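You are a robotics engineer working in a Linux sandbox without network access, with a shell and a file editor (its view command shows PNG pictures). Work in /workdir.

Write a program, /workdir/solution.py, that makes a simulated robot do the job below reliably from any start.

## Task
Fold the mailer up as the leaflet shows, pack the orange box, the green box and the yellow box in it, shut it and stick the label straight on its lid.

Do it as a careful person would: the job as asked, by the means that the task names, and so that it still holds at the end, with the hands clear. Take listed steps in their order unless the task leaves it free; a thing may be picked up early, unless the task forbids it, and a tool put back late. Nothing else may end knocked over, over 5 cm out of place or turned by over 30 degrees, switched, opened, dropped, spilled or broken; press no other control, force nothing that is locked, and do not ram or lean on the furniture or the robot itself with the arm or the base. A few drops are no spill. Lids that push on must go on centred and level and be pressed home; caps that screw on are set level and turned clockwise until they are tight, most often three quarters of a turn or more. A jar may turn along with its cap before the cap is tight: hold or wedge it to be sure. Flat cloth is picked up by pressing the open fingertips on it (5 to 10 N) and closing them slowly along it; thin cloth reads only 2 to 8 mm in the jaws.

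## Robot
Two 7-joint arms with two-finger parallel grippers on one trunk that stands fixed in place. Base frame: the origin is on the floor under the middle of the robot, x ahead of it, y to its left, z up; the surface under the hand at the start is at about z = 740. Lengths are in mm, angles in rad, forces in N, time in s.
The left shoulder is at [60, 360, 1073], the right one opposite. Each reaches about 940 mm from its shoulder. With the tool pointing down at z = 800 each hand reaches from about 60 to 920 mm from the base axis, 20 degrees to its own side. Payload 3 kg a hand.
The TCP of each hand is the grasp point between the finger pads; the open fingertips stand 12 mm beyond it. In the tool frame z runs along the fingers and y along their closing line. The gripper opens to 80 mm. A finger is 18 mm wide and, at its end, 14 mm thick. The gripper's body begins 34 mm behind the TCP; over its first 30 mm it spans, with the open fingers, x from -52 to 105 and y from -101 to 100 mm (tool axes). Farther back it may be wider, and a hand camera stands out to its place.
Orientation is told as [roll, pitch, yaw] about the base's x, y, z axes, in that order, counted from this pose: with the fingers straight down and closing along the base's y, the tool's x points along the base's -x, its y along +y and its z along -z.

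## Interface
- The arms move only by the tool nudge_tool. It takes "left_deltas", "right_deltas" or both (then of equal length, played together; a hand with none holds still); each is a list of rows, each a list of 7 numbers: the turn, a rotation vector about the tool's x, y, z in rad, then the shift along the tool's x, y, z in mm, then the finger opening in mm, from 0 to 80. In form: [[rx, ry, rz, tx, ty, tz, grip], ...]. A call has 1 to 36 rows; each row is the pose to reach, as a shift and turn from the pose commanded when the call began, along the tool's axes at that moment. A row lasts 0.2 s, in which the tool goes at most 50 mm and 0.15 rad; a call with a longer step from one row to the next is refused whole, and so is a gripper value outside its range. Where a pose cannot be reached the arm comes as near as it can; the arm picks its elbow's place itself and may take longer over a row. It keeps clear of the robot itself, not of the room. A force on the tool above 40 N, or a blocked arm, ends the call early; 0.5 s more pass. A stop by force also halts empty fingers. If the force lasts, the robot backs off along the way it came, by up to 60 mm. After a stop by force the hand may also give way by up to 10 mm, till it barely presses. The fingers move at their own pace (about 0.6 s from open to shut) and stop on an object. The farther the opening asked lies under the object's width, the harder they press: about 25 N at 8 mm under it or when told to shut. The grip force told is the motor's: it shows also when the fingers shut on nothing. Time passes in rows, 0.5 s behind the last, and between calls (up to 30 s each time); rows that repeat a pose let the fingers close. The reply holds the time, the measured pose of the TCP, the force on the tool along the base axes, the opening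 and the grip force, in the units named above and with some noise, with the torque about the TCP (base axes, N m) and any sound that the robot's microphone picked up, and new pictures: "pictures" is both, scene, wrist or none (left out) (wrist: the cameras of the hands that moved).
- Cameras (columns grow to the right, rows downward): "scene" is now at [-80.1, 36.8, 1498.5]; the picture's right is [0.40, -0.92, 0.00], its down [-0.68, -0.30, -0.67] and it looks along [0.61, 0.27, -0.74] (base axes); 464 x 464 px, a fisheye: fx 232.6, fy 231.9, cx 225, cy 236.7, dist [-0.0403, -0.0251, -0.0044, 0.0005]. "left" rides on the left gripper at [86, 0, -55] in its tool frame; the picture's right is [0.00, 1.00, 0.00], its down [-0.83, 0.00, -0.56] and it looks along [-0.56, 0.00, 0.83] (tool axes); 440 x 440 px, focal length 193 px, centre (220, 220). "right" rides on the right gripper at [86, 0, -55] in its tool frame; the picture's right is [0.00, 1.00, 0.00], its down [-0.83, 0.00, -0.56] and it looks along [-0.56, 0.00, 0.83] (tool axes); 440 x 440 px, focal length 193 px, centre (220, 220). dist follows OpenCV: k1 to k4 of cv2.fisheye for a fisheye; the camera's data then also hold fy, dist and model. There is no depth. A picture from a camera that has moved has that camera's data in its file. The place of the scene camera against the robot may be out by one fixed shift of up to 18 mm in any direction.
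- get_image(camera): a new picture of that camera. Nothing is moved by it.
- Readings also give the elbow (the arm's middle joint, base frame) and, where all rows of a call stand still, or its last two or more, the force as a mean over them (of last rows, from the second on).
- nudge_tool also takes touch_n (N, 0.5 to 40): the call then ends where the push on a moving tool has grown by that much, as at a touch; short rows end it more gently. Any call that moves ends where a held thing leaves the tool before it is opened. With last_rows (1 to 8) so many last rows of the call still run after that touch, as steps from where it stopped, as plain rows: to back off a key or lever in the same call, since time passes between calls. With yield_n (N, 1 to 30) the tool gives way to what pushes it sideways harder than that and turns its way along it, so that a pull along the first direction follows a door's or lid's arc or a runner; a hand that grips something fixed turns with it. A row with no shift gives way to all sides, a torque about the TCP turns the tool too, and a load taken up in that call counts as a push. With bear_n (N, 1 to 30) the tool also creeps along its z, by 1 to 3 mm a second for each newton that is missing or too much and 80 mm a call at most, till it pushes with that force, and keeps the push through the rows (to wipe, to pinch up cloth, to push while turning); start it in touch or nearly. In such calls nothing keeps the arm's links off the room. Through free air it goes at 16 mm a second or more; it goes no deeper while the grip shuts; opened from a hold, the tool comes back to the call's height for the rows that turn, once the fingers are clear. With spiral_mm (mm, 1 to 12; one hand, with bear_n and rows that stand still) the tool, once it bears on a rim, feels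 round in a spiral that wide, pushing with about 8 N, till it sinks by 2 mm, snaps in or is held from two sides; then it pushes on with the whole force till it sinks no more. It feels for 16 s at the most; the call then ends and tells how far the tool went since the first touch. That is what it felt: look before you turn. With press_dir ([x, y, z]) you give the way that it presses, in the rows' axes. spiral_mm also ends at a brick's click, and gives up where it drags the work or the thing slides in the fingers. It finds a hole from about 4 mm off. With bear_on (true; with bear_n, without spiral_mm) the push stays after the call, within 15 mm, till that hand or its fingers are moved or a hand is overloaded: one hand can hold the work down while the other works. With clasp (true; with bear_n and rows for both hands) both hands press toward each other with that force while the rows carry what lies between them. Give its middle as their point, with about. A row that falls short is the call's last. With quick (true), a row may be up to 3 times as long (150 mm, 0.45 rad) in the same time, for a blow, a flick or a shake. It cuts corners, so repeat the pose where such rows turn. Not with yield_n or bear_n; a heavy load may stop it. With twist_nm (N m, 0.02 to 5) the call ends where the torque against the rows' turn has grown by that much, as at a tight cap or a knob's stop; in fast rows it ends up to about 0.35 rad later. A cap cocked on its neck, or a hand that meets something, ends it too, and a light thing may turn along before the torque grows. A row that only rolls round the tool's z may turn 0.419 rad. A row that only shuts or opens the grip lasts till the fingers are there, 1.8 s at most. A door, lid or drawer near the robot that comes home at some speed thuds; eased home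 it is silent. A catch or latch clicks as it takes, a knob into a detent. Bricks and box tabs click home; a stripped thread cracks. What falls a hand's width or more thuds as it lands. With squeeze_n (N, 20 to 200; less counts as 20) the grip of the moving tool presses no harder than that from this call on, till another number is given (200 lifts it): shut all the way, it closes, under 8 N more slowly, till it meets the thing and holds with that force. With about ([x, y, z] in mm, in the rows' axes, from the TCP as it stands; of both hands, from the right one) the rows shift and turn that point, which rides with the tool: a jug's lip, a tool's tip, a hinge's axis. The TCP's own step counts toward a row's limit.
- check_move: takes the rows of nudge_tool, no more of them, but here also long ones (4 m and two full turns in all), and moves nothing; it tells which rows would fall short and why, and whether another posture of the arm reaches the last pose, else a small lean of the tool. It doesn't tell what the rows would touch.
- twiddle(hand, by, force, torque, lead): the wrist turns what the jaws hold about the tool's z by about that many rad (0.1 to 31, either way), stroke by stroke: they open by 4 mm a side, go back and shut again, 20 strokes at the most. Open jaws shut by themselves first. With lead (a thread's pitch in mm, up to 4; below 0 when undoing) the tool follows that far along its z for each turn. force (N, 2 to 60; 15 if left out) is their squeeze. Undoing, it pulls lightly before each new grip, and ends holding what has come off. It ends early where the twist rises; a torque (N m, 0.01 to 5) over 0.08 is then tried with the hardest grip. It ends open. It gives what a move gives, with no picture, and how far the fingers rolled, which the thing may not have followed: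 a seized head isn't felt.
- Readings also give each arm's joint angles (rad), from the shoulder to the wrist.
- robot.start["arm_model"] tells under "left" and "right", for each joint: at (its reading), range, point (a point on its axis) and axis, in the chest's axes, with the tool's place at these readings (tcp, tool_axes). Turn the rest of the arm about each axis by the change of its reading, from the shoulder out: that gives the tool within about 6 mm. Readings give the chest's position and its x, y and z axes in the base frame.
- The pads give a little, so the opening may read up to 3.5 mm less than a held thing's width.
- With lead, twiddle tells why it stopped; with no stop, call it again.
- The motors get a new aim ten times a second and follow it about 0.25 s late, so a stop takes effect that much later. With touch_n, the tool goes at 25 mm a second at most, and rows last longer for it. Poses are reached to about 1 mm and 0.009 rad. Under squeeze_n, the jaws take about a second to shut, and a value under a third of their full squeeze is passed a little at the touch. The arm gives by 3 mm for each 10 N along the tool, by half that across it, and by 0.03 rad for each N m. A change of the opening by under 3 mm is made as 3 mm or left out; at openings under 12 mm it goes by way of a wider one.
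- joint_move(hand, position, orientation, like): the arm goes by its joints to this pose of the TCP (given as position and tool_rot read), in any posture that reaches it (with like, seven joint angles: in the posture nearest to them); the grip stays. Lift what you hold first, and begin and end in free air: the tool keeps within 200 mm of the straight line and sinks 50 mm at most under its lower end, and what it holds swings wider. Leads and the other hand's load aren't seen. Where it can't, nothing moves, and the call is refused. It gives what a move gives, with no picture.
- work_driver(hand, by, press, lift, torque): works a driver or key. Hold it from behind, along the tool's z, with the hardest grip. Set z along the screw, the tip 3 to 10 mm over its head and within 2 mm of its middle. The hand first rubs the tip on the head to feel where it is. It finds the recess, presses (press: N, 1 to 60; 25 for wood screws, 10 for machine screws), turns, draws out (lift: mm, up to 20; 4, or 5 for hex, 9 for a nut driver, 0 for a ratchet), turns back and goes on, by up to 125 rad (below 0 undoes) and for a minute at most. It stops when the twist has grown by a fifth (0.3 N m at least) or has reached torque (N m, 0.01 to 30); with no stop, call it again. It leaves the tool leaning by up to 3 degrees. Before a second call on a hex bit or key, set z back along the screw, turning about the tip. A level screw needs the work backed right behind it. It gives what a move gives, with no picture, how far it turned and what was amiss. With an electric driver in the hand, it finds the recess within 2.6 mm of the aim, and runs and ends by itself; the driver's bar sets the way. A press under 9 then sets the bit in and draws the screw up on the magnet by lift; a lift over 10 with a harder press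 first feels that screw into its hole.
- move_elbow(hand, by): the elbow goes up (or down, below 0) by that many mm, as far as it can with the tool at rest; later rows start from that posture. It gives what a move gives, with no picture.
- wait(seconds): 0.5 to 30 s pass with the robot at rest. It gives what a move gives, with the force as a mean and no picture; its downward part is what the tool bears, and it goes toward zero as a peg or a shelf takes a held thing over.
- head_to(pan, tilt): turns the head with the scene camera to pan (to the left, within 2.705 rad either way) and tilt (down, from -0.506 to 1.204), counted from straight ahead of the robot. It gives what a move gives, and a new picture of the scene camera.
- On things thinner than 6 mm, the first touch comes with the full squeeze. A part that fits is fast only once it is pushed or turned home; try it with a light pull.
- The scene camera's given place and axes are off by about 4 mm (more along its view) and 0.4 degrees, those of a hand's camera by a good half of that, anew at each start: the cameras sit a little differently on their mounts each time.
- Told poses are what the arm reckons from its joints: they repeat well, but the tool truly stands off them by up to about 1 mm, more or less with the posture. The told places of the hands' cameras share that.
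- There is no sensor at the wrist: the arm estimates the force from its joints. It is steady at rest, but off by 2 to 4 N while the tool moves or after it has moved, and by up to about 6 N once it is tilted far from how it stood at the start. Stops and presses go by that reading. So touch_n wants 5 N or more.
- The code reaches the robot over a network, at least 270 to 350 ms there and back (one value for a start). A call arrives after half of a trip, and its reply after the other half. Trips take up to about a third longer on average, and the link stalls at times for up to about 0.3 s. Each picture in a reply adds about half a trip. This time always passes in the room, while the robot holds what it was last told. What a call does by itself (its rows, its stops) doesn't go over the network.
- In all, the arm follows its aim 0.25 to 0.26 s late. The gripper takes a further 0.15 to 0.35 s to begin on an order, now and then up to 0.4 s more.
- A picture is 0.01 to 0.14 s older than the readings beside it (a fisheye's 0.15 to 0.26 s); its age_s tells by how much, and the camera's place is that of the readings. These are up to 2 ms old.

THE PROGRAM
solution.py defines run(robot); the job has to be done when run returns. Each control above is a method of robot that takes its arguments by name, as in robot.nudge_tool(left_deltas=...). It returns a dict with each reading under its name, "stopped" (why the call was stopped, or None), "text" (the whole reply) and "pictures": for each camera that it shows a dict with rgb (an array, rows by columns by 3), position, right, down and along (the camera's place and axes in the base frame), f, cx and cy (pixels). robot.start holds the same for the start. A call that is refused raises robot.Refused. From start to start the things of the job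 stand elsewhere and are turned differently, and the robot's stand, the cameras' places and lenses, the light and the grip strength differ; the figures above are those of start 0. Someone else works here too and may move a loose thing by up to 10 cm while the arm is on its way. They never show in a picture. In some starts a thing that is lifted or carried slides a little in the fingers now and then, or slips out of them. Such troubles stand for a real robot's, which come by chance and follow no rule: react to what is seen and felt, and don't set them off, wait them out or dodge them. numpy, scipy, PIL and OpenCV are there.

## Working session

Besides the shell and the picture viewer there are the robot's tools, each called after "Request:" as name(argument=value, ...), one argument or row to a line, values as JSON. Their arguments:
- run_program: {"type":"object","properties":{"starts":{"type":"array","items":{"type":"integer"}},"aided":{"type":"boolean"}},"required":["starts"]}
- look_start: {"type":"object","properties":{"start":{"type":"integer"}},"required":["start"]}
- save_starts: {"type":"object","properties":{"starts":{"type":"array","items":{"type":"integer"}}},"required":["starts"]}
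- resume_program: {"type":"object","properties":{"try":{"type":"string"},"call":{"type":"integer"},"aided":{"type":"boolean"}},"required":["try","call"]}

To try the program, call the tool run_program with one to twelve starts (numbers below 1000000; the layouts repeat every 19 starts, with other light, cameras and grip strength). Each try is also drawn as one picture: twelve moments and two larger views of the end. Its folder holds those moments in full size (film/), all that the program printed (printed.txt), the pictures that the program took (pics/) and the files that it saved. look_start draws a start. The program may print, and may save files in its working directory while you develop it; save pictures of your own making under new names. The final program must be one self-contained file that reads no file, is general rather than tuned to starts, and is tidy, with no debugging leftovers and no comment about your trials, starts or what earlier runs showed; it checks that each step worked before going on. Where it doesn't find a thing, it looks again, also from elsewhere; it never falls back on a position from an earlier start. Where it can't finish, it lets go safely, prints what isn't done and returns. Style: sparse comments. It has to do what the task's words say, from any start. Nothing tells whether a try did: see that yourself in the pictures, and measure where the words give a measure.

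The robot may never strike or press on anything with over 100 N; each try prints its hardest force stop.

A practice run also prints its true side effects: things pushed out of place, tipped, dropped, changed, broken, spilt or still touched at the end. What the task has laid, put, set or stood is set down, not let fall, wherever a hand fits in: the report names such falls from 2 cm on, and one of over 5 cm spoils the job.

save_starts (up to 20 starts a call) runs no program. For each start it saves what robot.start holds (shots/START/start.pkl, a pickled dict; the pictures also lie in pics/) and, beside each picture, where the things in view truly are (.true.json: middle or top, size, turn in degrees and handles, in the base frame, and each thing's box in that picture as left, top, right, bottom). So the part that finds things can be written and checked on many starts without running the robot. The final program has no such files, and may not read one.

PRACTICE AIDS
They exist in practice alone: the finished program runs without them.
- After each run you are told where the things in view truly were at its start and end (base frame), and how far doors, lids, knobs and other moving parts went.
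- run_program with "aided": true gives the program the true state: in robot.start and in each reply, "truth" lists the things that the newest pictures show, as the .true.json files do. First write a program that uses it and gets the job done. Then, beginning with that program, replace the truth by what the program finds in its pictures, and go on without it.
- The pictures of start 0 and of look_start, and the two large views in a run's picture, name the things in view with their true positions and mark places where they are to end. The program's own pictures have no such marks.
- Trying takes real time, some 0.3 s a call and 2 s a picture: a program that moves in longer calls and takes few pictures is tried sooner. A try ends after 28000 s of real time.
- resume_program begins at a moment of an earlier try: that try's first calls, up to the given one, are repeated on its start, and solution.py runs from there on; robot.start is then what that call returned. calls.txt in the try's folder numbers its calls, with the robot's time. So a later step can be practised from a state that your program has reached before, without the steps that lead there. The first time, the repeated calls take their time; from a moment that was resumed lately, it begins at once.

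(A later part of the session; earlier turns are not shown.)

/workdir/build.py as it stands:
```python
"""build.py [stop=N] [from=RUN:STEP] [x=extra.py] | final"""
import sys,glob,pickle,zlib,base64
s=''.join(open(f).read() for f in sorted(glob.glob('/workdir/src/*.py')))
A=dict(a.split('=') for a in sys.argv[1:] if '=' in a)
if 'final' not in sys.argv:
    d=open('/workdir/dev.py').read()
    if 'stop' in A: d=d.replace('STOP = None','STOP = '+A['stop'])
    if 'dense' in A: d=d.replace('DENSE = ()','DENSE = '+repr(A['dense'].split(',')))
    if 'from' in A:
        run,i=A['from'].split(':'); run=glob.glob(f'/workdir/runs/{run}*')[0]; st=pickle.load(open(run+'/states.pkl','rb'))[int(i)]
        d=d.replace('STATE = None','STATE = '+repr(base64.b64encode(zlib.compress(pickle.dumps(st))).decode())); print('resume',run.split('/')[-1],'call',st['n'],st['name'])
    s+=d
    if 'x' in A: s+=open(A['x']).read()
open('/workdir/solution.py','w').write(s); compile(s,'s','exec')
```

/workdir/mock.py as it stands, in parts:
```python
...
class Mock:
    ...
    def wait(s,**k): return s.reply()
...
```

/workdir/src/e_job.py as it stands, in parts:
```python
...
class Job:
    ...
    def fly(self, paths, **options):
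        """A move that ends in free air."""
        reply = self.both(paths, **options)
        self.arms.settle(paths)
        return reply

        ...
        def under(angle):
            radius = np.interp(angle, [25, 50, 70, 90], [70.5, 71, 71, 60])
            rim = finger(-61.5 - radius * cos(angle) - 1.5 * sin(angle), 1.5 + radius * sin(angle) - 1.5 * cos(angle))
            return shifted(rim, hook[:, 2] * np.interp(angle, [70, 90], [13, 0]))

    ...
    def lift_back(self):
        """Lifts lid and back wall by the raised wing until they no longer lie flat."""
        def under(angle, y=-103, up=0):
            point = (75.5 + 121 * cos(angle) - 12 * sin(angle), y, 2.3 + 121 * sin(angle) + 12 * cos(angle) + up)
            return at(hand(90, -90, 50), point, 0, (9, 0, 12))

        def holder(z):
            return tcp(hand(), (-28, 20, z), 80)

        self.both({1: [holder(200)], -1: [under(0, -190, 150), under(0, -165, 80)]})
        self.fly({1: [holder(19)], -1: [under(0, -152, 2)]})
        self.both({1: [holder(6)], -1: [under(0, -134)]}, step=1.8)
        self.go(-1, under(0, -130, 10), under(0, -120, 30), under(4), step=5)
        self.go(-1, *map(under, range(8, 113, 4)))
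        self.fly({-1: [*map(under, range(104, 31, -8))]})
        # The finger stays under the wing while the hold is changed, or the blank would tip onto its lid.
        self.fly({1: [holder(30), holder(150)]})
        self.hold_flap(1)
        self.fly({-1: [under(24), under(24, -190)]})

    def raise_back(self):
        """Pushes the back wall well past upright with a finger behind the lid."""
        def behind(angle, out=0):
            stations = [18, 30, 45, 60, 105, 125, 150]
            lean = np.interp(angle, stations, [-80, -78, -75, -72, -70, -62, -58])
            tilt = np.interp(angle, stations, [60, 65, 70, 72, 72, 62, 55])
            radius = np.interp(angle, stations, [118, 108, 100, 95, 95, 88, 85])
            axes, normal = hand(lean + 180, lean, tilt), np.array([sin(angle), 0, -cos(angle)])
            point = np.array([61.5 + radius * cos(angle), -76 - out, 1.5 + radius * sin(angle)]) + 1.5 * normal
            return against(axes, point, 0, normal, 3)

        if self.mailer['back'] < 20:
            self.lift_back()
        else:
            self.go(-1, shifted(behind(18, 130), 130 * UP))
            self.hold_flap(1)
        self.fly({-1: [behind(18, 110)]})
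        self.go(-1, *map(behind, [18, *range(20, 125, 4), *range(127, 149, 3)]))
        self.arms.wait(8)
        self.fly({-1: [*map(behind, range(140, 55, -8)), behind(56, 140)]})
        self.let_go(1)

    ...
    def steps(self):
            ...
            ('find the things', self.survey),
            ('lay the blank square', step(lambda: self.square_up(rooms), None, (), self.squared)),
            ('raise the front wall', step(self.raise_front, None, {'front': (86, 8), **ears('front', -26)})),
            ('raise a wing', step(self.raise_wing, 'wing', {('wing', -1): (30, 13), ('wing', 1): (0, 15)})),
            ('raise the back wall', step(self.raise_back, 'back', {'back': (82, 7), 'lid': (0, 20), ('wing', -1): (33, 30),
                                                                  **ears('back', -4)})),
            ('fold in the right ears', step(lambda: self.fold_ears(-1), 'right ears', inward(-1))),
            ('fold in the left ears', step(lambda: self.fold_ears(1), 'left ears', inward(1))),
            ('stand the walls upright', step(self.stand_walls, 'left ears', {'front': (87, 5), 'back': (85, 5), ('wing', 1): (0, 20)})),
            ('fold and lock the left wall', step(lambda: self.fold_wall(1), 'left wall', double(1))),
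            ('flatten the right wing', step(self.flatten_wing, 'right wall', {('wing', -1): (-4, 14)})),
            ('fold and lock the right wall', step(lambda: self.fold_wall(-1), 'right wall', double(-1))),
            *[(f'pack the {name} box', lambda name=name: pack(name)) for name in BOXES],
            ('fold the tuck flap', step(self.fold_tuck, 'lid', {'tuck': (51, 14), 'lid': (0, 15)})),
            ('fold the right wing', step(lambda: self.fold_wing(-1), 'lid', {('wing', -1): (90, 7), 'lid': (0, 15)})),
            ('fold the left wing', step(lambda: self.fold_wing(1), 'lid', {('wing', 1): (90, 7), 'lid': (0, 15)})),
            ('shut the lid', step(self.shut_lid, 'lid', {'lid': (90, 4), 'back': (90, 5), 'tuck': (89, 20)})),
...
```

Request:
resume_program(
  try="061_start17",
  call=34,
  aided=true,
)

```text
start 17: the program ran to its end; ended at 355 s after 57 calls; force stops 0; side effects: none; picture: runs/063_start17/film.png
truly, at the start (base frame, mm): mailer middle [444.0, 102.0, 741.0], turned -114.0 degrees; orange box middle [624.0, -317.0, 756.0], turned 86.0 degrees; mailer inside top [448.0, 100.0, 743.0], turned -114.0 degrees; green box middle [540.0, -308.0, 756.0], turned 79.0 degrees; yellow box middle [457.0, -298.0, 756.0], turned 85.0 degrees; label middle [558.0, 428.0, 815.0], turned -85.0 degrees; mailer left inner wall middle [531.0, 298.0, 741.0], turned to 0.0 degrees (shut 90.0, open 0.0); mailer left back ear middle [582.0, 175.0, 741.0], turned to 0.0 degrees (shut 90.0, open 0.0); label feeder middle [584.0, 431.0, 777.0], turned -85.0 degrees; mailer left wall top middle [515.0, 262.0, 741.0], turned to 0.0 degrees (shut 90.0, open 0.0); mailer left outer wall middle [499.0, 225.0, 741.0], turned to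 0.0 degrees (shut 90.0, open 0.0); service kit board middle [539.0, -308.0, 744.0], turned 83.0 degrees; mailer left lid wing middle [668.0, 128.0, 741.0], turned to 0.0 degrees (shut 90.0, open 0.0); mailer left front ear middle [405.0, 253.0, 741.0], turned to -0.0 degrees (shut 90.0, open 0.0); mailer back wall middle [534.0, 62.0, 741.0], turned to -0.0 degrees (shut 90.0, open 0.0); mailer lid middle [622.0, 23.0, 741.0], turned to -0.0 degrees (shut 90.0, open 0.0)
truly, at the end (base frame, mm): mailer middle [416.0, 39.0, 741.0], turned -90.0 degrees; orange box middle [624.0, -317.0, 756.0], turned 86.0 degrees; mailer inside top [420.0, 39.0, 743.0], turned -90.0 degrees; green box middle [540.0, -308.0, 756.0], turned 79.0 degrees; yellow box middle [457.0, -298.0, 756.0], turned 85.0 degrees; label middle [558.0, 428.0, 815.0], turned -85.0 degrees; mailer right lid wing middle [533.0, -71.0, 863.0], turned to 31.3 degrees (shut 90.0, open 0.0); mailer left lid wing middle [546.0, 153.0, 856.0], turned to 0.0 degrees (shut 90.0, open 0.0); mailer right back ear middle [471.0, -56.0, 786.0], turned to 89.7 degrees (shut 90.0, open 0.0); mailer left back ear middle [472.0, 136.0, 786.0], turned to 86.6 degrees (shut 90.0, open 0.0); mailer right front ear middle [373.0, -58.0, 782.0], turned to 83.5 degrees (shut 90.0, open 0.0); mailer left front ear middle [374.0, 137.0, 782.0], turned to 84.8 degrees (shut 90.0, open 0.0); mailer left inner wall middle [417.0, 254.0, 742.0], turned to 0.9 degrees (shut 90.0, open 0.0); mailer right inner wall middle [415.0, -175.0, 742.0], turned to 0.9 degrees (shut 90.0, open 0.0); mailer right wall top middle [415.0, -135.0, 742.0], turned to -1.0 degrees (shut 90.0, open 0.0); mailer left wall top middle [417.0, 214.0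, 742.0], turned to -0.9 degrees (shut 90.0, open 0.0)
truly, parts that move: mailer left inner wall turns from 90 (shut) to 0 (open) degrees: 0 at the start, 0 to 1.2 on the way, 0.9 at the end; mailer left back ear turns from 90 (shut) to 0 (open) degrees: 0 at the start, -9.9 to 146.7 on the way, 86.6 at the end; mailer left wall top turns from 90 (shut) to 0 (open) degrees: 0 at the start, -1.1 to 0 on the way, -0.9 at the end; mailer left outer wall turns from 90 (shut) to 0 (open) degrees: 0 at the start, 0 to 0.3 on the way, 0.1 at the end; mailer left lid wing turns from 90 (shut) to 0 (open) degrees: 0 at the start, 0 to 0.4 on the way, 0 at the end; mailer left front ear turns from 90 (shut) to 0 (open) degrees: -0 at the start, -50.1 to 146.1 on the way, 84.8 at the end; mailer back wall turns from 90 (shut) to 0 (open) degrees: -0 at the start, -0 to 140.8 on the way, 59.2 at the end; mailer lid turns from 90 (shut) to 0 (open) degrees: -0 at the start, -1.5 to 2.2 on the way, -0.2 at the end
stopped before stand the walls upright
```

```bash
cd /workdir; cut -c1-170 runs/063_start17/log.txt
```

```text
== 4 raise the back wall call 34
   ROOM back now 9 best (466.2,75.0,0.0) 20
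35 t=137 lift_back:880  l[27] e=-0.5,0.0,-0.9 w=79.8 r[27] e=-0.1,-0.5,0.1 w=0.0 
        T (477.0,71.0,0.0) tilt 0 F=90 lFE=-26 rFE=-26 rW=22
36 t=139 lift_back:881  l[5] e=0.1,1.2,-1.0 w=79.8 r[5] e=-0.2,-0.4,0.1 w=0.0 
        T (477.0,71.0,0.0) tilt 0 F=90 lFE=-26 rFE=-26 rW=22
37 t=143 lift_back:882  l[11] e=0.5,0.1,9.4 w=79.6 lF=-3,7,24 r[11] e=0.2,-0.8,-0.2 w=0.0 
        T (477.0,71.0,0.0) tilt 0 F=90 lFE=-26 rFE=-26 rW=22
38 t=147 lift_back:883  lF=-2,6,23 r[14] e=0.9,-1.3,-0.3 w=0.0 
        T (477.0,71.0,0.0) tilt 0 F=90 lFE=-26 rFE=-26 rW=51
39 t=154 lift_back:884  lF=-2,4,23 r[27] e=0.1,-0.9,0.1 w=0.0 rF=4,-1,-2 
        T (478.0,71.0,0.0) tilt 0 F=90 B=100 lFE=-26 rFE=-26 rW=66
40 t=157 lift_back:885  lF=-3,4,24 r[10] e=-0.1,-0.6,-0.3 w=0.0 
        T (478.0,71.0,0.0) tilt 0 F=90 B=24 lFE=-26 rFE=-26 rW=62
41 t=159 lift_back:887  l[4] e=0.3,0.0,-0.6 w=79.8 
        T (478.0,76.0,2.0) tilt 0 F=90 B=33 lFE=-26 rFE=-26 rW=35
42 t=164 press:675  l[17] e=-0.6,0.3,0.7 w=79.8 
        T (478.0,77.0,3.0) tilt 0 B=34 lFE=-26 rW=34
43 t=167 press:676  l[10] e=-0.1,-0.4,9.8 w=79.6 lF=-7,-2,29 
        T (478.0,77.0,2.0) tilt 0 B=34 lFE=-26 rW=34
44 t=170 lift_back:889  lF=-7,-2,30 r[3] e=0.2,0.8,-0.1 w=0.0 
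        T (478.0,77.0,2.0) tilt 0 lFE=-26 rW=34
45 t=172 raise_back:907  lF=-7,-2,29 r[3] e=-0.0,-0.4,0.3 w=0.0 
        T (478.0,77.0,2.0) tilt 0 lFE=-26 rW=34
46 t=180 raise_back:908  lF=-5,3,30 r[36] e=1.7,-1.7,0.5 w=0.0 rF=6,-7,-0 
        T (468.0,79.0,-1.0) tilt 0 B=135 lFE=-26 rW=34
47 t=182 raise_back:908  lF=-5,2,30 r[2] e=2.9,-0.9,3.1 w=0.0 rF=8,-5,6 
        T (468.0,79.0,-1.0) tilt 0 B=139 lFE=-26 lBE=-4 rFE=-26 rBE=-4 rW=34
48 t=191 raise_back:909  lF=-5,3,29 rF=7,-6,3 
49 t=195 raise_back:910  lF=-5,3,30 r[15] e=-0.2,1.1,-0.5 w=0.0 
        T (469.0,79.0,-1.0) tilt 0 lFE=-26 rW=34
50 t=197 let_go:688  l[4] e=-0.3,-0.5,0.4 w=79.8 
        T (469.0,79.0,-1.0) tilt 0 rW=34
51 t=204 overview:723  l[28] e=0.9,-0.7,-0.9 w=79.8 r[28] e=0.3,-2.1,-0.2 w=79.3 
   SEEN (468.6,78.8,-0.7) true (469.0,79.0,-1.0) tilt 0 ov=0.95 F=91/? B=82/? lFE=-26/-26 rFE=-27/? rW=33/34 cpu 0.7
== 5 fold in the right ears call 51
   ROOM right ears now 14 best (466.2,85.0,0.0) 20
52 t=209 press:675  l[7] e=0.6,0.9,0.4 w=79.8 
        T (469.0,79.0,-1.0) tilt 0 F=90 B=81 lFE=-26 rW=34
53 t=212 press:676  l[10] e=0.6,0.1,9.8 w=79.8 lF=-5,0,30 
        T (469.0,79.0,-1.0) tilt 0 F=90 B=81 lFE=-26 rW=34
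54 t=221 push_wing:916  lF=-4,0,30 r[31] e=-0.3,-0.2,0.2 w=0.0 
        T (469.0,79.0,-1.0) tilt 0 lFE=-26 rFE=-26 rW=34
55 t=224 push_wing:917  lF=-4,-0,29 r[6] e=-0.3,0.5,0.7 w=0.0 
        T (469.0,79.0,-1.0) tilt 0 lFE=-26 rW=31
56 t=226 push_wing:918  lF=-1,-2,29 r[5] e=-0.9,0.2,0.7 w=0.0 
        T (469.0,79.0,-1.0) tilt 0 lFE=-26 rFE=-26 rW=31
57 t=228 fold_ears:929  lF=-2,-2,31 r[5] e=0.8,0.3,-0.0 w=79.8 
        T (469.0,79.0,-1.0) tilt 0 lFE=-26 rFE=-26 rW=31
58 t=231 fold_ears:930  lF=-1,-1,30 r[8] e=0.1,0.0,-0.8 w=79.8 
        T (469.0,79.0,-1.0) tilt 0 lFE=-26 rFE=-26 rW=31
59 t=235 fold_ears:931  lF=-1,-0,29 r[14] e=0.2,0.1,-0.5 w=44.2 
        T (469.0,79.0,-1.0) tilt 0 F=88 B=82 lFE=-26 rFE=-40 rBE=86 rW=31
60 t=240 fold_ears:932  lF=-1,-1,30 r[15] e=-0.2,-0.0,-0.2 w=0.0 
        T (469.0,79.0,-1.0) tilt 0 F=84 lFE=-26 rFE=-27
61 t=244 fold_ears:933  lF=-1,-0,29 r[16] e=0.1,-0.3,-0.3 w=0.0 
        T (469.0,79.0,-1.0) tilt 0 F=89 B=76 lFE=-26 rFE=86 rBE=52 rW=31
62 t=247 fold_ears:934  lF=-1,-1,29 r[7] e=0.3,-0.2,-0.7 w=47.9 
        T (469.0,79.0,-1.0) tilt 0 lFE=-26 rFE=43 rBE=44 rW=31
63 t=250 fold_ears:935  lF=-1,-0,29 r[6] e=0.4,-0.5,-0.3 w=43.9 
        T (469.0,79.0,-1.0) tilt 0 F=89 B=76 lFE=-26 rFE=75 rBE=73 rW=31
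64 t=254 fold_ears:936  lF=-1,-0,29 r[14] e=0.3,-1.3,-0.6 w=76.3 rF=2,-4,-2 
        T (469.0,79.0,-1.0) tilt 0 F=79 B=67 lFE=-26 rFE=144 rBE=147
65 t=258 fold_ears:937  lF=-1,-0,29 rF=1,-4,-2 
66 t=259 fold_ears:938  lF=-1,-1,29 r[2] e=-1.1,0.3,-1.0 w=75.9 
        T (469.0,79.0,0.0) tilt 0 F=79 B=64 lFE=-26 rFE=142 rBE=153
67 t=263 fold_ears:939  lF=-1,-1,29 
68 t=266 fold_ears:940  lF=-1,-0,29 r[10] e=-0.3,0.0,0.1 w=49.7 
        T (470.0,79.0,0.0) tilt 0 lFE=-26 rFE=84 rBE=90 rW=31
69 t=269 let_go:688  l[4] e=0.8,-0.0,-0.7 w=79.8 
        T (470.0,79.0,0.0) tilt 0 lFE=-26 rFE=84 rBE=90 rW=31
70 t=277 overview:723  l[29] e=-0.8,-0.5,-0.4 w=79.8 r[29] e=0.8,1.4,-0.4 w=79.8 
   SEEN (469.2,78.6,-0.4) true (470.0,79.0,0.0) tilt 0 ov=0.96 F=80/? B=61/? lFE=-26/-26 rFE=88/84 rBE=93/90 rW=31/31 cpu 0.6
== 6 fold in the left ears call 70
   ROOM left ears now -26 best (416.2,40.0,0.0) 6
71 t=282 make_room:798  l[9] e=0.8,-0.5,0.6 w=36.4 r[9] e=-1.6,-0.5,0.5 w=79.8 
72 t=285 make_room:799  l[9] e=0.5,0.4,-0.4 w=2.4 
73 t=288 make_room:800  l[9] e=0.3,0.4,-0.4 w=2.5 
74 t=292 make_room:802  l[11] e=0.5,0.5,-0.7 w=29.5 
75 t=294 overview:723  l[7] e=0.4,0.3,0.3 w=80.0 r[7] e=-0.3,0.1,-0.5 w=79.8 
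   SEEN (414.3,40.6,-0.1) true (415.0,40.0,0.0) tilt 0 ov=0.96 F=93/? B=65/? lFE=-26/-26 rFE=88/84 rBE=94/90 rW=31/31 cpu 0.3
76 t=298 press:675  r[7] e=-0.4,1.0,0.3 w=79.8 
        T (415.0,40.0,0.0) tilt 0 F=91 B=66 rFE=84 rBE=90 rW=31
77 t=301 press:676  r[9] e=0.0,0.7,9.7 w=79.8 rF=-4,1,28 
        T (415.0,40.0,0.0) tilt 0 F=91 B=66 rFE=84 rBE=90 rW=31
78 t=307 fold_ears:929  l[27] e=-0.8,0.5,0.5 w=80.0 rF=-6,1,29 
        T (415.0,40.0,0.0) tilt 0 F=91 lFE=-26 rFE=84 rBE=90 rW=31
79 t=310 fold_ears:930  l[8] e=-0.6,0.2,-0.1 w=80.0 rF=-5,1,29 
        T (415.0,40.0,0.0) tilt 0 B=66 lFE=-26 rFE=84 rBE=90 rW=31
80 t=314 fold_ears:931  l[14] e=-0.3,0.4,0.3 w=44.1 rF=-3,-0,28 
        T (416.0,40.0,0.0) tilt 1 F=88 B=82 lFE=-42 lBE=85 rFE=84 rBE=90
81 t=318 fold_ears:932  l[15] e=-1.1,-0.5,-0.0 w=0.0 rF=-3,-0,27 
        T (416.0,40.0,0.0) tilt 0 F=85 B=81 lFE=-27 lBE=43 rFE=84 rBE=90 rW=31
82 t=323 fold_ears:933  l[16] e=-0.5,0.7,-0.1 w=0.0 rF=-3,-0,28 
        T (416.0,40.0,0.0) tilt 0 F=88 B=76 lFE=84 lBE=51 rFE=84 rBE=90 rW=31
83 t=325 fold_ears:934  l[7] e=-0.6,-0.1,-0.4 w=47.9 rF=-3,-0,27 
        T (416.0,40.0,0.0) tilt 0 F=88 lFE=42 lBE=43 rFE=84 rBE=90 rW=31
84 t=328 fold_ears:935  l[6] e=-0.3,0.4,0.4 w=43.9 rF=-2,-1,28 
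        T (416.0,40.0,0.0) tilt 0 F=88 B=76 lFE=73 lBE=74 rFE=84 rBE=90
85 t=332 fold_ears:936  l[14] e=-0.3,1.5,-0.2 w=76.3 rF=-2,-1,27 
        T (416.0,40.0,0.0) tilt 0 F=79 B=67 lFE=146 lBE=142 rFE=84 rBE=90
86 t=336 fold_ears:937  rF=-2,-1,27 
87 t=338 fold_ears:938  l[2] e=-0.5,0.4,0.2 w=76.2 rF=-2,-1,27 
        T (416.0,40.0,0.0) tilt 0 F=79 B=60 lFE=140 lBE=147 rFE=84 rBE=90
88 t=342 fold_ears:939  rF=-2,-1,28 
89 t=345 fold_ears:940  l[10] e=-0.1,0.1,-0.4 w=50.3 rF=-2,-1,26 
        T (416.0,40.0,0.0) tilt 0 lFE=85 lBE=87 rFE=84 rBE=90 rW=31
90 t=347 let_go:688  r[4] e=0.5,-0.5,-0.1 w=79.8 
        T (416.0,39.0,0.0) tilt 0 lFE=85 lBE=87 rFE=84
91 t=354 overview:723  l[29] e=1.4,0.0,0.4 w=80.0 r[29] e=-0.3,0.3,0.1 w=79.8 
   SEEN (415.7,38.4,-0.4) true (416.0,39.0,0.0) tilt 0 ov=0.96 F=79/? B=60/? lFE=88/85 lBE=87/87 rFE=89/84 rBE=95/90 rW=32/31 cpu 2.2
```

```bash
cd /workdir; python3 - <<'E'
s=open('src/e_job.py').read()
old="""        self.fly({-1: [*map(under, range(104, 31, -8))]})
"""
new="""        self.fly({-1: [under(angle, np.interp(angle, [32, 72], [-122, -103])) for angle in range(104, 31, -8)]})
"""
assert old in s
s=s.replace(old,new)
s=s.replace("self.fly({-1: [under(24), under(24, -190)]})","self.fly({-1: [under(24, -122), under(24, -190)]})")
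old="""range(127, 149, 3)]))
        self.arms.wait(8)"""
assert old in s
s=s.replace(old,old.replace('wait(8)','wait(20)'))
s=s.replace("'back': (85, 5), ('wing', 1): (0, 20)","'back': (86, 7), ('wing', 1): (0, 20)")
open('src/e_job.py','w').write(s)
E
python3 build.py stop=11 dense=raise_back,latch_wall
```

```text
(no output)
```

Request:
run_program(
  starts=[0,9,17,2],
  aided=true,
)

```text
start 0: the program ran to its end; ended at 443 s after 112 calls; force stops 0; side effects: none; picture: runs/064_start0/film.png
truly, at the start (base frame, mm): mailer middle [523.0, 65.0, 741.0], turned -95.0 degrees; orange box middle [584.0, -273.0, 756.0], turned -84.0 degrees; mailer inside top [527.0, 64.0, 743.0], turned -95.0 degrees; green box middle [668.0, -269.0, 756.0], turned -91.0 degrees; yellow box middle [752.0, -264.0, 756.0], turned -85.0 degrees; label middle [661.0, 444.0, 815.0], turned -91.0 degrees; mailer left back ear middle [629.0, 179.0, 741.0], turned to 0.0 degrees (shut 90.0, open 0.0); mailer left outer wall middle [534.0, 199.0, 741.0], turned to 0.0 degrees (shut 90.0, open 0.0); mailer left wall top middle [537.0, 239.0, 741.0], turned to 0.0 degrees (shut 90.0, open 0.0); mailer left inner wall middle [540.0, 278.0, 741.0], turned to 0.0 degrees (shut 90.0, open 0.0); mailer left lid wing middle [726.0, 163.0, 741.0], turned to 0.0 degrees (shut 90.0, open 0.0); mailer right inner wall middle [506.0, -149.0, 741.0], turned to 0.0 degrees (shut 90.0, open 0.0); mailer back wall middle [621.0, 57.0, 741.0], turned to -0.0 degrees (shut 90.0, open 0.0); service kit board middle [669.0, -268.0, 744.0], turned -87.0 degrees; mailer left front ear middle [437.0, 195.0, 741.0], turned to -0.0 degrees (shut 90.0, open 0.0); mailer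 right wall top middle [509.0, -110.0, 741.0], turned to 0.0 degrees (shut 90.0, open 0.0)
truly, at the end (base frame, mm): mailer middle [482.0, 53.0, 741.0], turned -91.0 degrees; orange box middle [584.0, -273.0, 756.0], turned -84.0 degrees; mailer inside top [486.0, 53.0, 743.0], turned -91.0 degrees; green box middle [668.0, -269.0, 756.0], turned -91.0 degrees; yellow box middle [752.0, -264.0, 756.0], turned -85.0 degrees; label middle [661.0, 444.0, 815.0], turned -91.0 degrees; mailer right lid wing middle [536.0, -58.0, 875.0], turned to 30.9 degrees (shut 90.0, open 0.0); mailer left lid wing middle [554.0, 166.0, 874.0], turned to 1.1 degrees (shut 90.0, open 0.0); mailer tuck flap middle [557.0, 52.0, 967.0], turned to -1.0 degrees (shut 90.0, open 0.0); mailer lid middle [552.0, 52.0, 874.0], turned to 1.4 degrees (shut 90.0, open 0.0); mailer right back ear middle [517.0, -44.0, 779.0], turned to 87.1 degrees (shut 90.0, open 0.0); mailer left back ear middle [520.0, 149.0, 779.0], turned to 86.1 degrees (shut 90.0, open 0.0); mailer left front ear middle [451.0, 153.0, 776.0], turned to 81.1 degrees (shut 90.0, open 0.0); mailer right front ear middle [447.0, -44.0, 776.0], turned to 84.9 degrees (shut 90.0, open 0.0); mailer left inner wall middle [486.0, 267.0, 742.0], turned to 0.7 degrees (shut 90.0, open 0.0); mailer right inner wall middle [478.0, -161.0, 742.0], turned to 0.8 degrees (shut 90.0, open 0.0)
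truly, parts that move: mailer left back ear turns from 90 (shut) to 0 (open) degrees: 0 at the start, -19 to 147.1 on the way, 86.1 at the end; mailer left outer wall turns from 90 (shut) to 0 (open) degrees: 0 at the start, -0.2 to 0.3 on the way, 0.1 at the end; mailer left wall top turns from 90 (shut) to 0 (open) degrees: 0 at the start, -1 to 0.2 on the way, -0.7 at the end; mailer left inner wall turns from 90 (shut) to 0 (open) degrees: 0 at the start, 0 to 1.1 on the way, 0.7 at the end; mailer left lid wing turns from 90 (shut) to 0 (open) degrees: 0 at the start, 0 to 5.7 on the way, 1.1 at the end; mailer right inner wall turns from 90 (shut) to 0 (open) degrees: 0 at the start, 0 to 1.1 on the way, 0.8 at the end; mailer back wall turns from 90 (shut) to 0 (open) degrees: -0 at the start, -0 to 144.4 on the way, 85.6 at the end; mailer left front ear turns from 90 (shut) to 0 (open) degrees: -0 at the start, -48.1 to 140.7 on the way, 81.1 at the end
Stopped in 7 stand the walls upright: it does not look as it should

start 9: the program ran to its end; ended at 481 s after 123 calls; force stops 0; side effects: none; picture: runs/064_start9/film.png
truly, at the start (base frame, mm): mailer middle [379.0, -63.0, 741.0], turned -89.0 degrees; orange box middle [602.0, -343.0, 756.0], turned 115.0 degrees; mailer inside top [383.0, -63.0, 743.0], turned -89.0 degrees; green box middle [524.0, -374.0, 756.0], turned 108.0 degrees; yellow box middle [446.0, -405.0, 756.0], turned 114.0 degrees; label middle [501.0, 381.0, 815.0], turned -83.0 degrees; service kit board middle [523.0, -375.0, 744.0], turned 112.0 degrees; mailer left back ear middle [473.0, 62.0, 741.0], turned to 0.0 degrees (shut 90.0, open 0.0); mailer left lid wing middle [571.0, 56.0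, 741.0], turned to 0.0 degrees (shut 90.0, open 0.0); mailer back wall middle [477.0, -61.0, 741.0], turned to -0.0 degrees (shut 90.0, open 0.0); mailer left outer wall middle [376.0, 72.0, 741.0], turned to 0.0 degrees (shut 90.0, open 0.0); mailer left wall top middle [376.0, 112.0, 741.0], turned to 0.0 degrees (shut 90.0, open 0.0); mailer lid middle [574.0, -59.0, 741.0], turned to -0.0 degrees (shut 90.0, open 0.0); mailer left inner wall middle [375.0, 151.0, 741.0], turned to 0.0 degrees (shut 90.0, open 0.0); mailer right inner wall middle [383.0, -277.0, 741.0], turned to 0.0 degrees (shut 90.0, open 0.0); mailer right lid wing middle [576.0, -173.0, 741.0], turned to 0.0 degrees (shut 90.0, open 0.0)
truly, at the end (base frame, mm): mailer middle [421.0, -44.0, 741.0], turned -91.0 degrees; orange box middle [602.0, -343.0, 756.0], turned 115.0 degrees; mailer inside top [425.0, -44.0, 743.0], turned -91.0 degrees; green box middle [524.0, -374.0, 756.0], turned 108.0 degrees; yellow box middle [446.0, -405.0, 756.0], turned 114.0 degrees; label middle [499.0, 387.0, 815.0], turned -85.0 degrees; mailer right lid wing middle [472.0, -155.0, 875.0], turned to 35.0 degrees (shut 90.0, open 0.0); mailer left lid wing middle [493.0, 69.0, 874.0], turned to 1.1 degrees (shut 90.0, open 0.0); mailer tuck flap middle [496.0, -46.0, 967.0], turned to -1.0 degrees (shut 90.0, open 0.0); mailer lid middle [490.0, -46.0, 874.0], turned to 1.4 degrees (shut 90.0, open 0.0); mailer left back ear middle [460.0, 55.0, 779.0], turned to 79.2 degrees (shut 90.0, open 0.0); mailer right back ear middle [455.0, -141.0, 779.0], turned to 87.8 degrees (shut 90.0, open 0.0); mailer left front ear middle [390.0, 54.0, 776.0], turned to 85.3 degrees (shut 90.0, open 0.0); mailer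 right front ear middle [385.0, -142.0, 776.0], turned to 82.5 degrees (shut 90.0, open 0.0); mailer left inner wall middle [426.0, 170.0, 742.0], turned to 0.9 degrees (shut 90.0, open 0.0); mailer right inner wall middle [415.0, -258.0, 742.0], turned to 1.0 degrees (shut 90.0, open 0.0)
truly, parts that move: mailer left back ear turns from 90 (shut) to 0 (open) degrees: 0 at the start, -19.2 to 135.8 on the way, 79.2 at the end; mailer left lid wing turns from 90 (shut) to 0 (open) degrees: 0 at the start, 0 to 6.3 on the way, 1.1 at the end; mailer back wall turns from 90 (shut) to 0 (open) degrees: -0 at the start, -0 to 144.4 on the way, 85.6 at the end; mailer left outer wall turns from 90 (shut) to 0 (open) degrees: 0 at the start, -0.4 to 0.5 on the way, 0.1 at the end; mailer left wall top turns from 90 (shut) to 0 (open) degrees: 0 at the start, -1.1 to 0 on the way, -0.8 at the end; mailer lid turns from 90 (shut) to 0 (open) degrees: -0 at the start, -0.4 to 7.9 on the way, 1.4 at the end; mailer left inner wall turns from 90 (shut) to 0 (open) degrees: 0 at the start, 0 to 1.2 on the way, 0.9 at the end; mailer right inner wall turns from 90 (shut) to 0 (open) degrees: 0 at the start, 0 to 1.3 on the way, 1 at the end
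Stopped in 7 stand the walls upright: it does not look as it should

start 17: the program ran to its end; ended at 472 s after 125 calls; force stops 0; side effects: none; picture: runs/064_start17/film.png
truly, at the start (base frame, mm): mailer middle [444.0, 102.0, 741.0], turned -114.0 degrees; orange box middle [624.0, -317.0, 756.0], turned 86.0 degrees; mailer inside top [448.0, 100.0, 743.0], turned -114.0 degrees; green box middle [540.0, -308.0, 756.0], turned 79.0 degrees; yellow box middle [457.0, -298.0, 756.0], turned 85.0 degrees; label middle [558.0, 428.0, 815.0], turned -85.0 degrees; mailer left inner wall middle [531.0, 298.0, 741.0], turned to 0.0 degrees (shut 90.0, open 0.0); mailer left back ear middle [582.0, 175.0, 741.0], turned to 0.0 degrees (shut 90.0, open 0.0); label feeder middle [584.0, 431.0, 777.0], turned -85.0 degrees; mailer left wall top middle [515.0, 262.0, 741.0], turned to 0.0 degrees (shut 90.0, open 0.0); mailer left outer wall middle [499.0, 225.0, 741.0], turned to 0.0 degrees (shut 90.0, open 0.0); service kit board middle [539.0, -308.0, 744.0], turned 83.0 degrees; mailer left lid wing middle [668.0, 128.0, 741.0], turned to 0.0 degrees (shut 90.0, open 0.0); mailer left front ear middle [405.0, 253.0, 741.0], turned to -0.0 degrees (shut 90.0, open 0.0); mailer back wall middle [534.0, 62.0, 741.0], turned to -0.0 degrees (shut 90.0, open 0.0); mailer lid middle [622.0, 23.0, 741.0], turned to -0.0 degrees (shut 90.0, open 0.0)
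truly, at the end (base frame, mm): mailer middle [410.0, 39.0, 741.0], turned -91.0 degrees; orange box middle [624.0, -317.0, 756.0], turned 86.0 degrees; mailer inside top [414.0, 39.0, 743.0], turned -91.0 degrees; green box middle [540.0, -308.0, 756.0], turned 79.0 degrees; yellow box middle [457.0, -298.0, 756.0], turned 85.0 degrees; label middle [558.0, 428.0, 815.0], turned -85.0 degrees; mailer right lid wing middle [465.0, -72.0, 875.0], turned to 32.2 degrees (shut 90.0, open 0.0); mailer left lid wing middle [482.0, 152.0, 874.0], turned to 1.1 degrees (shut 90.0, open 0.0); mailer tuck flap middle [487.0, 38.0, 967.0], turned to -1.0 degrees (shut 90.0, open 0.0); mailer lid middle [481.0, 38.0, 874.0], turned to 1.4 degrees (shut 90.0, open 0.0); mailer left back ear middle [448.0, 134.0, 779.0], turned to 88.7 degrees (shut 90.0, open 0.0); mailer right back ear middle [446.0, -57.0, 779.0], turned to 88.6 degrees (shut 90.0, open 0.0); mailer left front ear middle [379.0, 137.0, 776.0], turned to 83.9 degrees (shut 90.0, open 0.0); mailer right front ear middle [376.0, -60.0, 776.0], turned to 80.8 degrees (shut 90.0, open 0.0); mailer left inner wall middle [414.0, 253.0, 742.0], turned to 0.9 degrees (shut 90.0, open 0.0); mailer right inner wall middle [407.0, -175.0, 742.0], turned to 0.9 degrees (shut 90.0, open 0.0)
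truly, parts that move: mailer left inner wall turns from 90 (shut) to 0 (open) degrees: 0 at the start, 0 to 1.2 on the way, 0.9 at the end; mailer left back ear turns from 90 (shut) to 0 (open) degrees: 0 at the start, -18.4 to 150.2 on the way, 88.7 at the end; mailer left wall top turns from 90 (shut) to 0 (open) degrees: 0 at the start, -1.1 to 0 on the way, -0.9 at the end; mailer left outer wall turns from 90 (shut) to 0 (open) degrees: 0 at the start, -0.4 to 0.2 on the way, 0.1 at the end; mailer left lid wing turns from 90 (shut) to 0 (open) degrees: 0 at the start, 0 to 6.3 on the way, 1.1 at the end; mailer left front ear turns from 90 (shut) to 0 (open) degrees: -0 at the start, -50.1 to 145.1 on the way, 83.9 at the end; mailer back wall turns from 90 (shut) to 0 (open) degrees: -0 at the start, -0 to 144.1 on the way, 85.3 at the end; mailer lid turns from 90 (shut) to 0 (open) degrees: -0 at the start, -0.2 to 8.1 on the way, 1.4 at the end
Stopped in 7 stand the walls upright: it does not look as it should

start 2: the program ran to its end; ended at 485 s after 135 calls; force stops 0; side effects: none; picture: runs/064_start2/film.png
truly, at the start (base frame, mm): mailer middle [455.0, -37.0, 741.0], turned -91.0 degrees; orange box middle [673.0, -384.0, 756.0], turned 88.0 degrees; mailer inside top [459.0, -37.0, 743.0], turned -91.0 degrees; green box middle [590.0, -376.0, 756.0], turned 81.0 degrees; yellow box middle [506.0, -368.0, 756.0], turned 87.0 degrees; label middle [618.0, 248.0, 815.0], turned -61.0 degrees; mailer right inner wall middle [452.0, -251.0, 741.0], turned to 0.0 degrees (shut 90.0, open 0.0); mailer right wall top middle [453.0, -212.0, 741.0], turned to 0.0 degrees (shut 90.0, open 0.0); mailer right outer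 wall middle [453.0, -172.0, 741.0], turned to 0.0 degrees (shut 90.0, open 0.0); service kit board middle [589.0, -376.0, 744.0], turned 85.0 degrees; mailer right back ear middle [550.0, -161.0, 741.0], turned to 0.0 degrees (shut 90.0, open 0.0); mailer left front ear middle [360.0, 87.0, 741.0], turned to -0.0 degrees (shut 90.0, open 0.0); mailer left outer wall middle [457.0, 98.0, 741.0], turned to 0.0 degrees (shut 90.0, open 0.0); mailer right front ear middle [357.0, -159.0, 741.0], turned to 0.0 degrees (shut 90.0, open 0.0); mailer front wall middle [357.0, -36.0, 741.0], turned to 0.0 degrees (shut 90.0, open 0.0); mailer left wall top middle [458.0, 138.0, 741.0], turned to 0.0 degrees (shut 90.0, open 0.0)
truly, at the end (base frame, mm): mailer middle [411.0, 129.0, 741.0], turned -90.0 degrees; orange box middle [673.0, -384.0, 756.0], turned 88.0 degrees; mailer inside top [415.0, 129.0, 743.0], turned -90.0 degrees; green box middle [590.0, -376.0, 756.0], turned 81.0 degrees; yellow box middle [506.0, -368.0, 756.0], turned 87.0 degrees; label middle [618.0, 248.0, 815.0], turned -61.0 degrees; mailer right lid wing middle [467.0, 19.0, 875.0], turned to 30.8 degrees (shut 90.0, open 0.0); mailer left lid wing middle [481.0, 244.0, 874.0], turned to 1.2 degrees (shut 90.0, open 0.0); mailer tuck flap middle [486.0, 129.0, 967.0], turned to -0.9 degrees (shut 90.0, open 0.0); mailer lid middle [481.0, 129.0, 874.0], turned to 1.4 degrees (shut 90.0, open 0.0); mailer left back ear middle [448.0, 231.0, 779.0], turned to 75.9 degrees (shut 90.0, open 0.0); mailer right back ear middle [447.0, 34.0, 779.0], turned to 89.7 degrees (shut 90.0, open 0.0); mailer left front ear middle [378.0, 226.0, 776.0], turned to 86.5 degrees (shut 90.0, open 0.0); mailer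 right front ear middle [377.0, 30.0, 776.0], turned to 80.2 degrees (shut 90.0, open 0.0); mailer left inner wall middle [411.0, 343.0, 742.0], turned to 0.8 degrees (shut 90.0, open 0.0); mailer right inner wall middle [411.0, -85.0, 742.0], turned to 0.9 degrees (shut 90.0, open 0.0)
truly, parts that move: mailer right inner wall turns from 90 (shut) to 0 (open) degrees: 0 at the start, 0 to 1.1 on the way, 0.9 at the end; mailer right wall top turns from 90 (shut) to 0 (open) degrees: 0 at the start, -1 to 0 on the way, -0.9 at the end; mailer right outer wall turns from 90 (shut) to 0 (open) degrees: 0 at the start, 0 to 0.5 on the way, 0.1 at the end; mailer right back ear turns from 90 (shut) to 0 (open) degrees: 0 at the start, -18.6 to 152.6 on the way, 89.7 at the end; mailer left front ear turns from 90 (shut) to 0 (open) degrees: -0 at the start, -45.8 to 149.6 on the way, 86.5 at the end; mailer left outer wall turns from 90 (shut) to 0 (open) degrees: 0 at the start, -0.4 to 0.4 on the way, 0.1 at the end; mailer right front ear turns from 90 (shut) to 0 (open) degrees: 0 at the start, -42.9 to 138.6 on the way, 80.2 at the end; mailer front wall turns from 90 (shut) to 0 (open) degrees: 0 at the start, 0 to 152 on the way, 90.8 at the end
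Stopped in 7 stand the walls upright: it does not look as it should
```

```bash
cd /workdir; for s in 0 9 17 2; do echo "### $s"; grep -E "^==|SEEN|STOP|FAILED|WITHDRAW|REFUSED|reach|click" runs/064_start$s/log.txt | sed -n '/^== 4/,$p' | cut -c1-230; done
```

```text
### 0
== 4 raise the back wall call 28
   SEEN (503.0,104.5,0.3) true (503.0,104.0,0.0) tilt 0 ov=0.94 F=85/? B=85/? lFE=-26/-25 lBE=-8/-8 rFE=-27/-25 rBE=-8/-8 rW=33/35 cpu 0.8
== 5 fold in the right ears call 45
   SEEN (505.3,104.9,0.8) true (505.0,104.0,1.0) tilt 0 ov=0.96 F=79/? B=63/? lFE=-25/? lBE=-8/-8 rFE=87/85 rBE=88/87 rW=31/31 cpu 0.8
== 6 fold in the left ears call 64
   SEEN (477.7,55.2,0.1) true (477.0,55.0,0.0) tilt 0 ov=0.95 F=91/? B=65/? lFE=-25/-25 lBE=-7/-8 rFE=88/85 rBE=89/87 rW=31/31 cpu 0.4
   SEEN (479.4,53.6,-0.3) true (479.0,53.0,0.0) tilt 0 ov=0.96 F=78/? B=63/? lFE=87/81 lBE=88/86 rFE=88/85 rBE=89/87 rW=31/31 cpu 0.7
== 7 stand the walls upright call 85
   SEEN (480.5,52.2,-0.5) true (480.0,53.0,-1.0) tilt 0 ov=0.95 F=93/? B=87/? lFE=87/81 lBE=88/86 rFE=88/85 rBE=90/87 rW=28/31 cpu 0.9
   SEEN (481.7,53.7,-0.8) true (481.0,53.0,-1.0) tilt 0 ov=0.95 F=93/? B=86/? lFE=87/81 lBE=88/86 rFE=88/85 rBE=90/87 rW=28/31 cpu 0.6
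   SEEN (482.8,53.6,-0.9) true (482.0,53.0,-1.0) tilt 0 ov=0.95 F=93/? B=87/? lFE=87/81 lBE=88/86 rFE=88/85 rBE=90/87 rW=28/31 cpu 0.7
   WITHDRAW it does not look as it should run:1366 <lambda>:1218 attempt:1208
FAILED stand the walls upright it does not look as it should
### 9
== 4 raise the back wall call 34
   SEEN (505.7,-5.6,0.2) true (506.0,-4.0,0.0) tilt 0 ov=0.95 F=85/? B=86/? lFE=-23/-22 lBE=-9/-8 rFE=-22/-22 rBE=-8/-8 rW=34/36 cpu 0.7
== 5 fold in the right ears call 51
   SEEN (440.9,0.5,-0.2) true (442.0,1.0,0.0) tilt 0 ov=0.95 F=91/? B=80/? lFE=-22/-22 lBE=-10/-8 rFE=-22/-22 rBE=-8/-8 rW=34/36 cpu 0.3
   SEEN (441.6,2.0,0.0) true (442.0,2.0,0.0) tilt 0 ov=0.96 F=79/? B=63/? lFE=-22/-22 lBE=-9/-8 rFE=88/83 rBE=89/88 rW=35/35 cpu 0.9
== 6 fold in the left ears call 75
   SEEN (415.1,-39.5,0.0) true (416.0,-40.0,0.0) tilt 0 ov=0.95 F=92/? B=67/? lFE=-22/-22 lBE=-8/-8 rFE=88/83 rBE=89/88 rW=35/35 cpu 0.5
   SEEN (419.0,-43.3,-1.0) true (420.0,-43.0,-1.0) tilt 0 ov=0.96 F=75/? B=68/? lFE=90/85 lBE=82/79 rFE=88/83 rBE=90/88 rW=36/35 cpu 1.0
== 7 stand the walls upright call 96
   SEEN (419.6,-44.3,-1.1) true (420.0,-43.0,-1.0) tilt 0 ov=0.95 F=93/? B=87/? lFE=90/85 lBE=82/79 rFE=88/83 rBE=90/88 rW=33/35 cpu 1.0
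   SEEN (419.5,-44.9,-1.2) true (420.0,-44.0,-1.0) tilt 0 ov=0.95 F=93/? B=87/? lFE=90/85 lBE=82/79 rFE=88/83 rBE=90/88 rW=32/35 cpu 0.6
   SEEN (420.2,-45.3,-1.4) true (421.0,-44.0,-1.0) tilt 0 ov=0.95 F=93/? B=87/? lFE=90/85 lBE=82/79 rFE=88/82 rBE=90/88 rW=32/35 cpu 0.6
   WITHDRAW it does not look as it should run:1366 <lambda>:1218 attempt:1208
FAILED stand the walls upright it does not look as it should
### 17
== 4 raise the back wall call 34
   SEEN (456.5,75.2,-0.1) true (457.0,76.0,0.0) tilt 0 ov=0.96 F=87/? lFE=-26/-26 rFE=-27/-26 rW=26/? cpu 0.3
   SEEN (455.6,75.7,-0.1) true (456.0,77.0,0.0) tilt 0 ov=0.95 F=85/? B=85/? lFE=-26/-26 lBE=-8/-7 rFE=-27/-26 rBE=-8/-8 rW=33/35 cpu 0.9
== 5 fold in the right ears call 56
   SEEN (456.6,76.8,0.1) true (457.0,77.0,0.0) tilt 0 ov=0.96 F=80/? B=65/? lFE=-27/-26 lBE=-8/-7 rFE=88/81 rBE=94/89 rW=32/32 cpu 1.0
== 6 fold in the left ears call 75
   SEEN (406.8,40.7,-0.1) true (407.0,41.0,0.0) tilt 0 ov=0.96 F=91/? B=67/? lFE=-26/-26 lBE=-7/-7 rFE=88/81 rBE=94/89 rW=33/32 cpu 0.4
   SEEN (408.7,39.0,-0.6) true (409.0,40.0,0.0) tilt 0 ov=0.96 F=78/? B=66/? lFE=87/84 lBE=87/89 rFE=88/81 rBE=94/89 rW=32/32 cpu 0.8
== 7 stand the walls upright call 96
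106 t=403 raise_elbow:564  lq=0.0,-0.4,0.2,2.7,0.4,0.9,-1.6  left hand out of reach, approached as far as the arm can: row 1
   SEEN (408.9,38.0,-0.7) true (409.0,39.0,-1.0) tilt 0 ov=0.95 F=93/? B=86/? lFE=87/84 lBE=87/89 rFE=88/81 rBE=94/89 rW=30/32 cpu 0.8
116 t=438 raise_elbow:564  lq=-0.1,-0.4,0.4,2.7,0.5,0.9,-1.7  left hand out of reach, approached as far as the arm can: row 1
   SEEN (409.6,38.1,-0.8) true (410.0,39.0,-1.0) tilt 0 ov=0.95 F=93/? B=86/? lFE=87/84 lBE=87/89 rFE=88/81 rBE=95/89 rW=30/32 cpu 0.6
   SEEN (410.0,37.8,-1.0) true (410.0,39.0,-1.0) tilt 0 ov=0.95 F=93/? B=86/? lFE=87/84 lBE=87/89 rFE=88/81 rBE=94/89 rW=30/32 cpu 0.8
   WITHDRAW it does not look as it should run:1366 <lambda>:1218 attempt:1208
FAILED stand the walls upright it does not look as it should
### 2
== 4 raise the back wall call 34
40 t=139 raise_elbow:564  lq=0.5,-0.3,-0.2,2.6,0.2,0.8,-1.4  left hand out of reach, approached as far as the arm can: row 1
   SEEN (437.9,5.1,0.0) true (438.0,4.0,0.0) tilt 0 ov=0.96 F=91/? lFE=-20/-21 rFE=-23/-21 rW=28/? cpu 0.4
   SEEN (437.0,4.4,-0.3) true (437.0,4.0,0.0) tilt 0 ov=0.95 F=86/? B=86/? lFE=-21/-21 lBE=-8/-7 rFE=-23/-21 rBE=-7/-7 rW=31/34 cpu 1.0
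== 5 fold in the right ears call 57
   SEEN (438.0,6.1,-0.0) true (438.0,5.0,0.0) tilt 0 ov=0.96 F=79/? B=62/? lFE=-20/-20 lBE=-8/-7 rFE=87/80 rBE=92/90 rW=30/31 cpu 0.9
== 6 fold in the left ears call 76
82 t=306 raise_elbow:564  rq=0.0,-0.2,0.6,2.5,0.4,0.8,-1.3  right hand out of reach, approached as far as the arm can: row 1
   SEEN (414.7,130.3,0.1) true (415.0,129.0,0.0) tilt 0 ov=0.96 F=92/? B=66/? lFE=-21/-20 lBE=-7/-7 rFE=87/80 rBE=92/90 rW=32/31 cpu 0.5
99 t=361 raise_elbow:564  rq=-0.2,-0.3,0.8,2.5,0.5,0.8,-1.3  right hand out of reach, approached as far as the arm can: row 1
   SEEN (421.3,125.3,-1.6) true (421.0,126.0,-2.0) tilt 0 ov=0.96 F=74/? B=73/? lFE=90/86 lBE=81/76 rFE=87/80 rBE=93/90 rW=32/31 cpu 1.0
== 7 stand the walls upright call 99
105 t=378 raise_elbow:564  rq=-0.1,-0.2,0.7,2.5,0.4,0.8,-1.3  right hand out of reach, approached as far as the arm can: row 1
   SEEN (409.8,130.3,0.1) true (410.0,129.0,0.0) tilt 0 ov=0.96 F=92/? B=74/? lFE=90/86 lBE=80/76 rFE=87/80 rBE=93/90 rW=30/31 cpu 0.5
115 t=414 raise_elbow:564  rq=-0.2,-0.3,0.8,2.5,0.5,0.8,-1.3  right hand out of reach, approached as far as the arm can: row 1
   SEEN (410.0,128.9,-0.0) true (410.0,129.0,0.0) tilt 0 ov=0.95 F=93/? B=87/? lFE=90/86 lBE=80/76 rFE=87/80 rBE=93/90 rW=28/31 cpu 1.0
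125 t=449 raise_elbow:564  rq=0.1,-0.2,0.5,2.5,0.4,0.8,-1.3  right hand out of reach, approached as far as the arm can: row 1
   SEEN (410.2,128.7,-0.1) true (410.0,129.0,0.0) tilt 0 ov=0.95 F=93/? B=87/? lFE=90/86 lBE=80/76 rFE=87/80 rBE=93/90 rW=27/31 cpu 0.9
135 t=484 raise_elbow:564  rq=0.0,-0.2,0.6,2.5,0.5,0.8,-1.3  right hand out of reach, approached as far as the arm can: row 1
   SEEN (410.8,129.0,-0.2) true (411.0,129.0,0.0) tilt 0 ov=0.95 F=93/? B=87/? lFE=90/86 lBE=80/76 rFE=87/80 rBE=93/90 rW=27/31 cpu 0.9
   WITHDRAW it does not look as it should run:1366 <lambda>:1218 attempt:1208
FAILED stand the walls upright it does not look as it should
```

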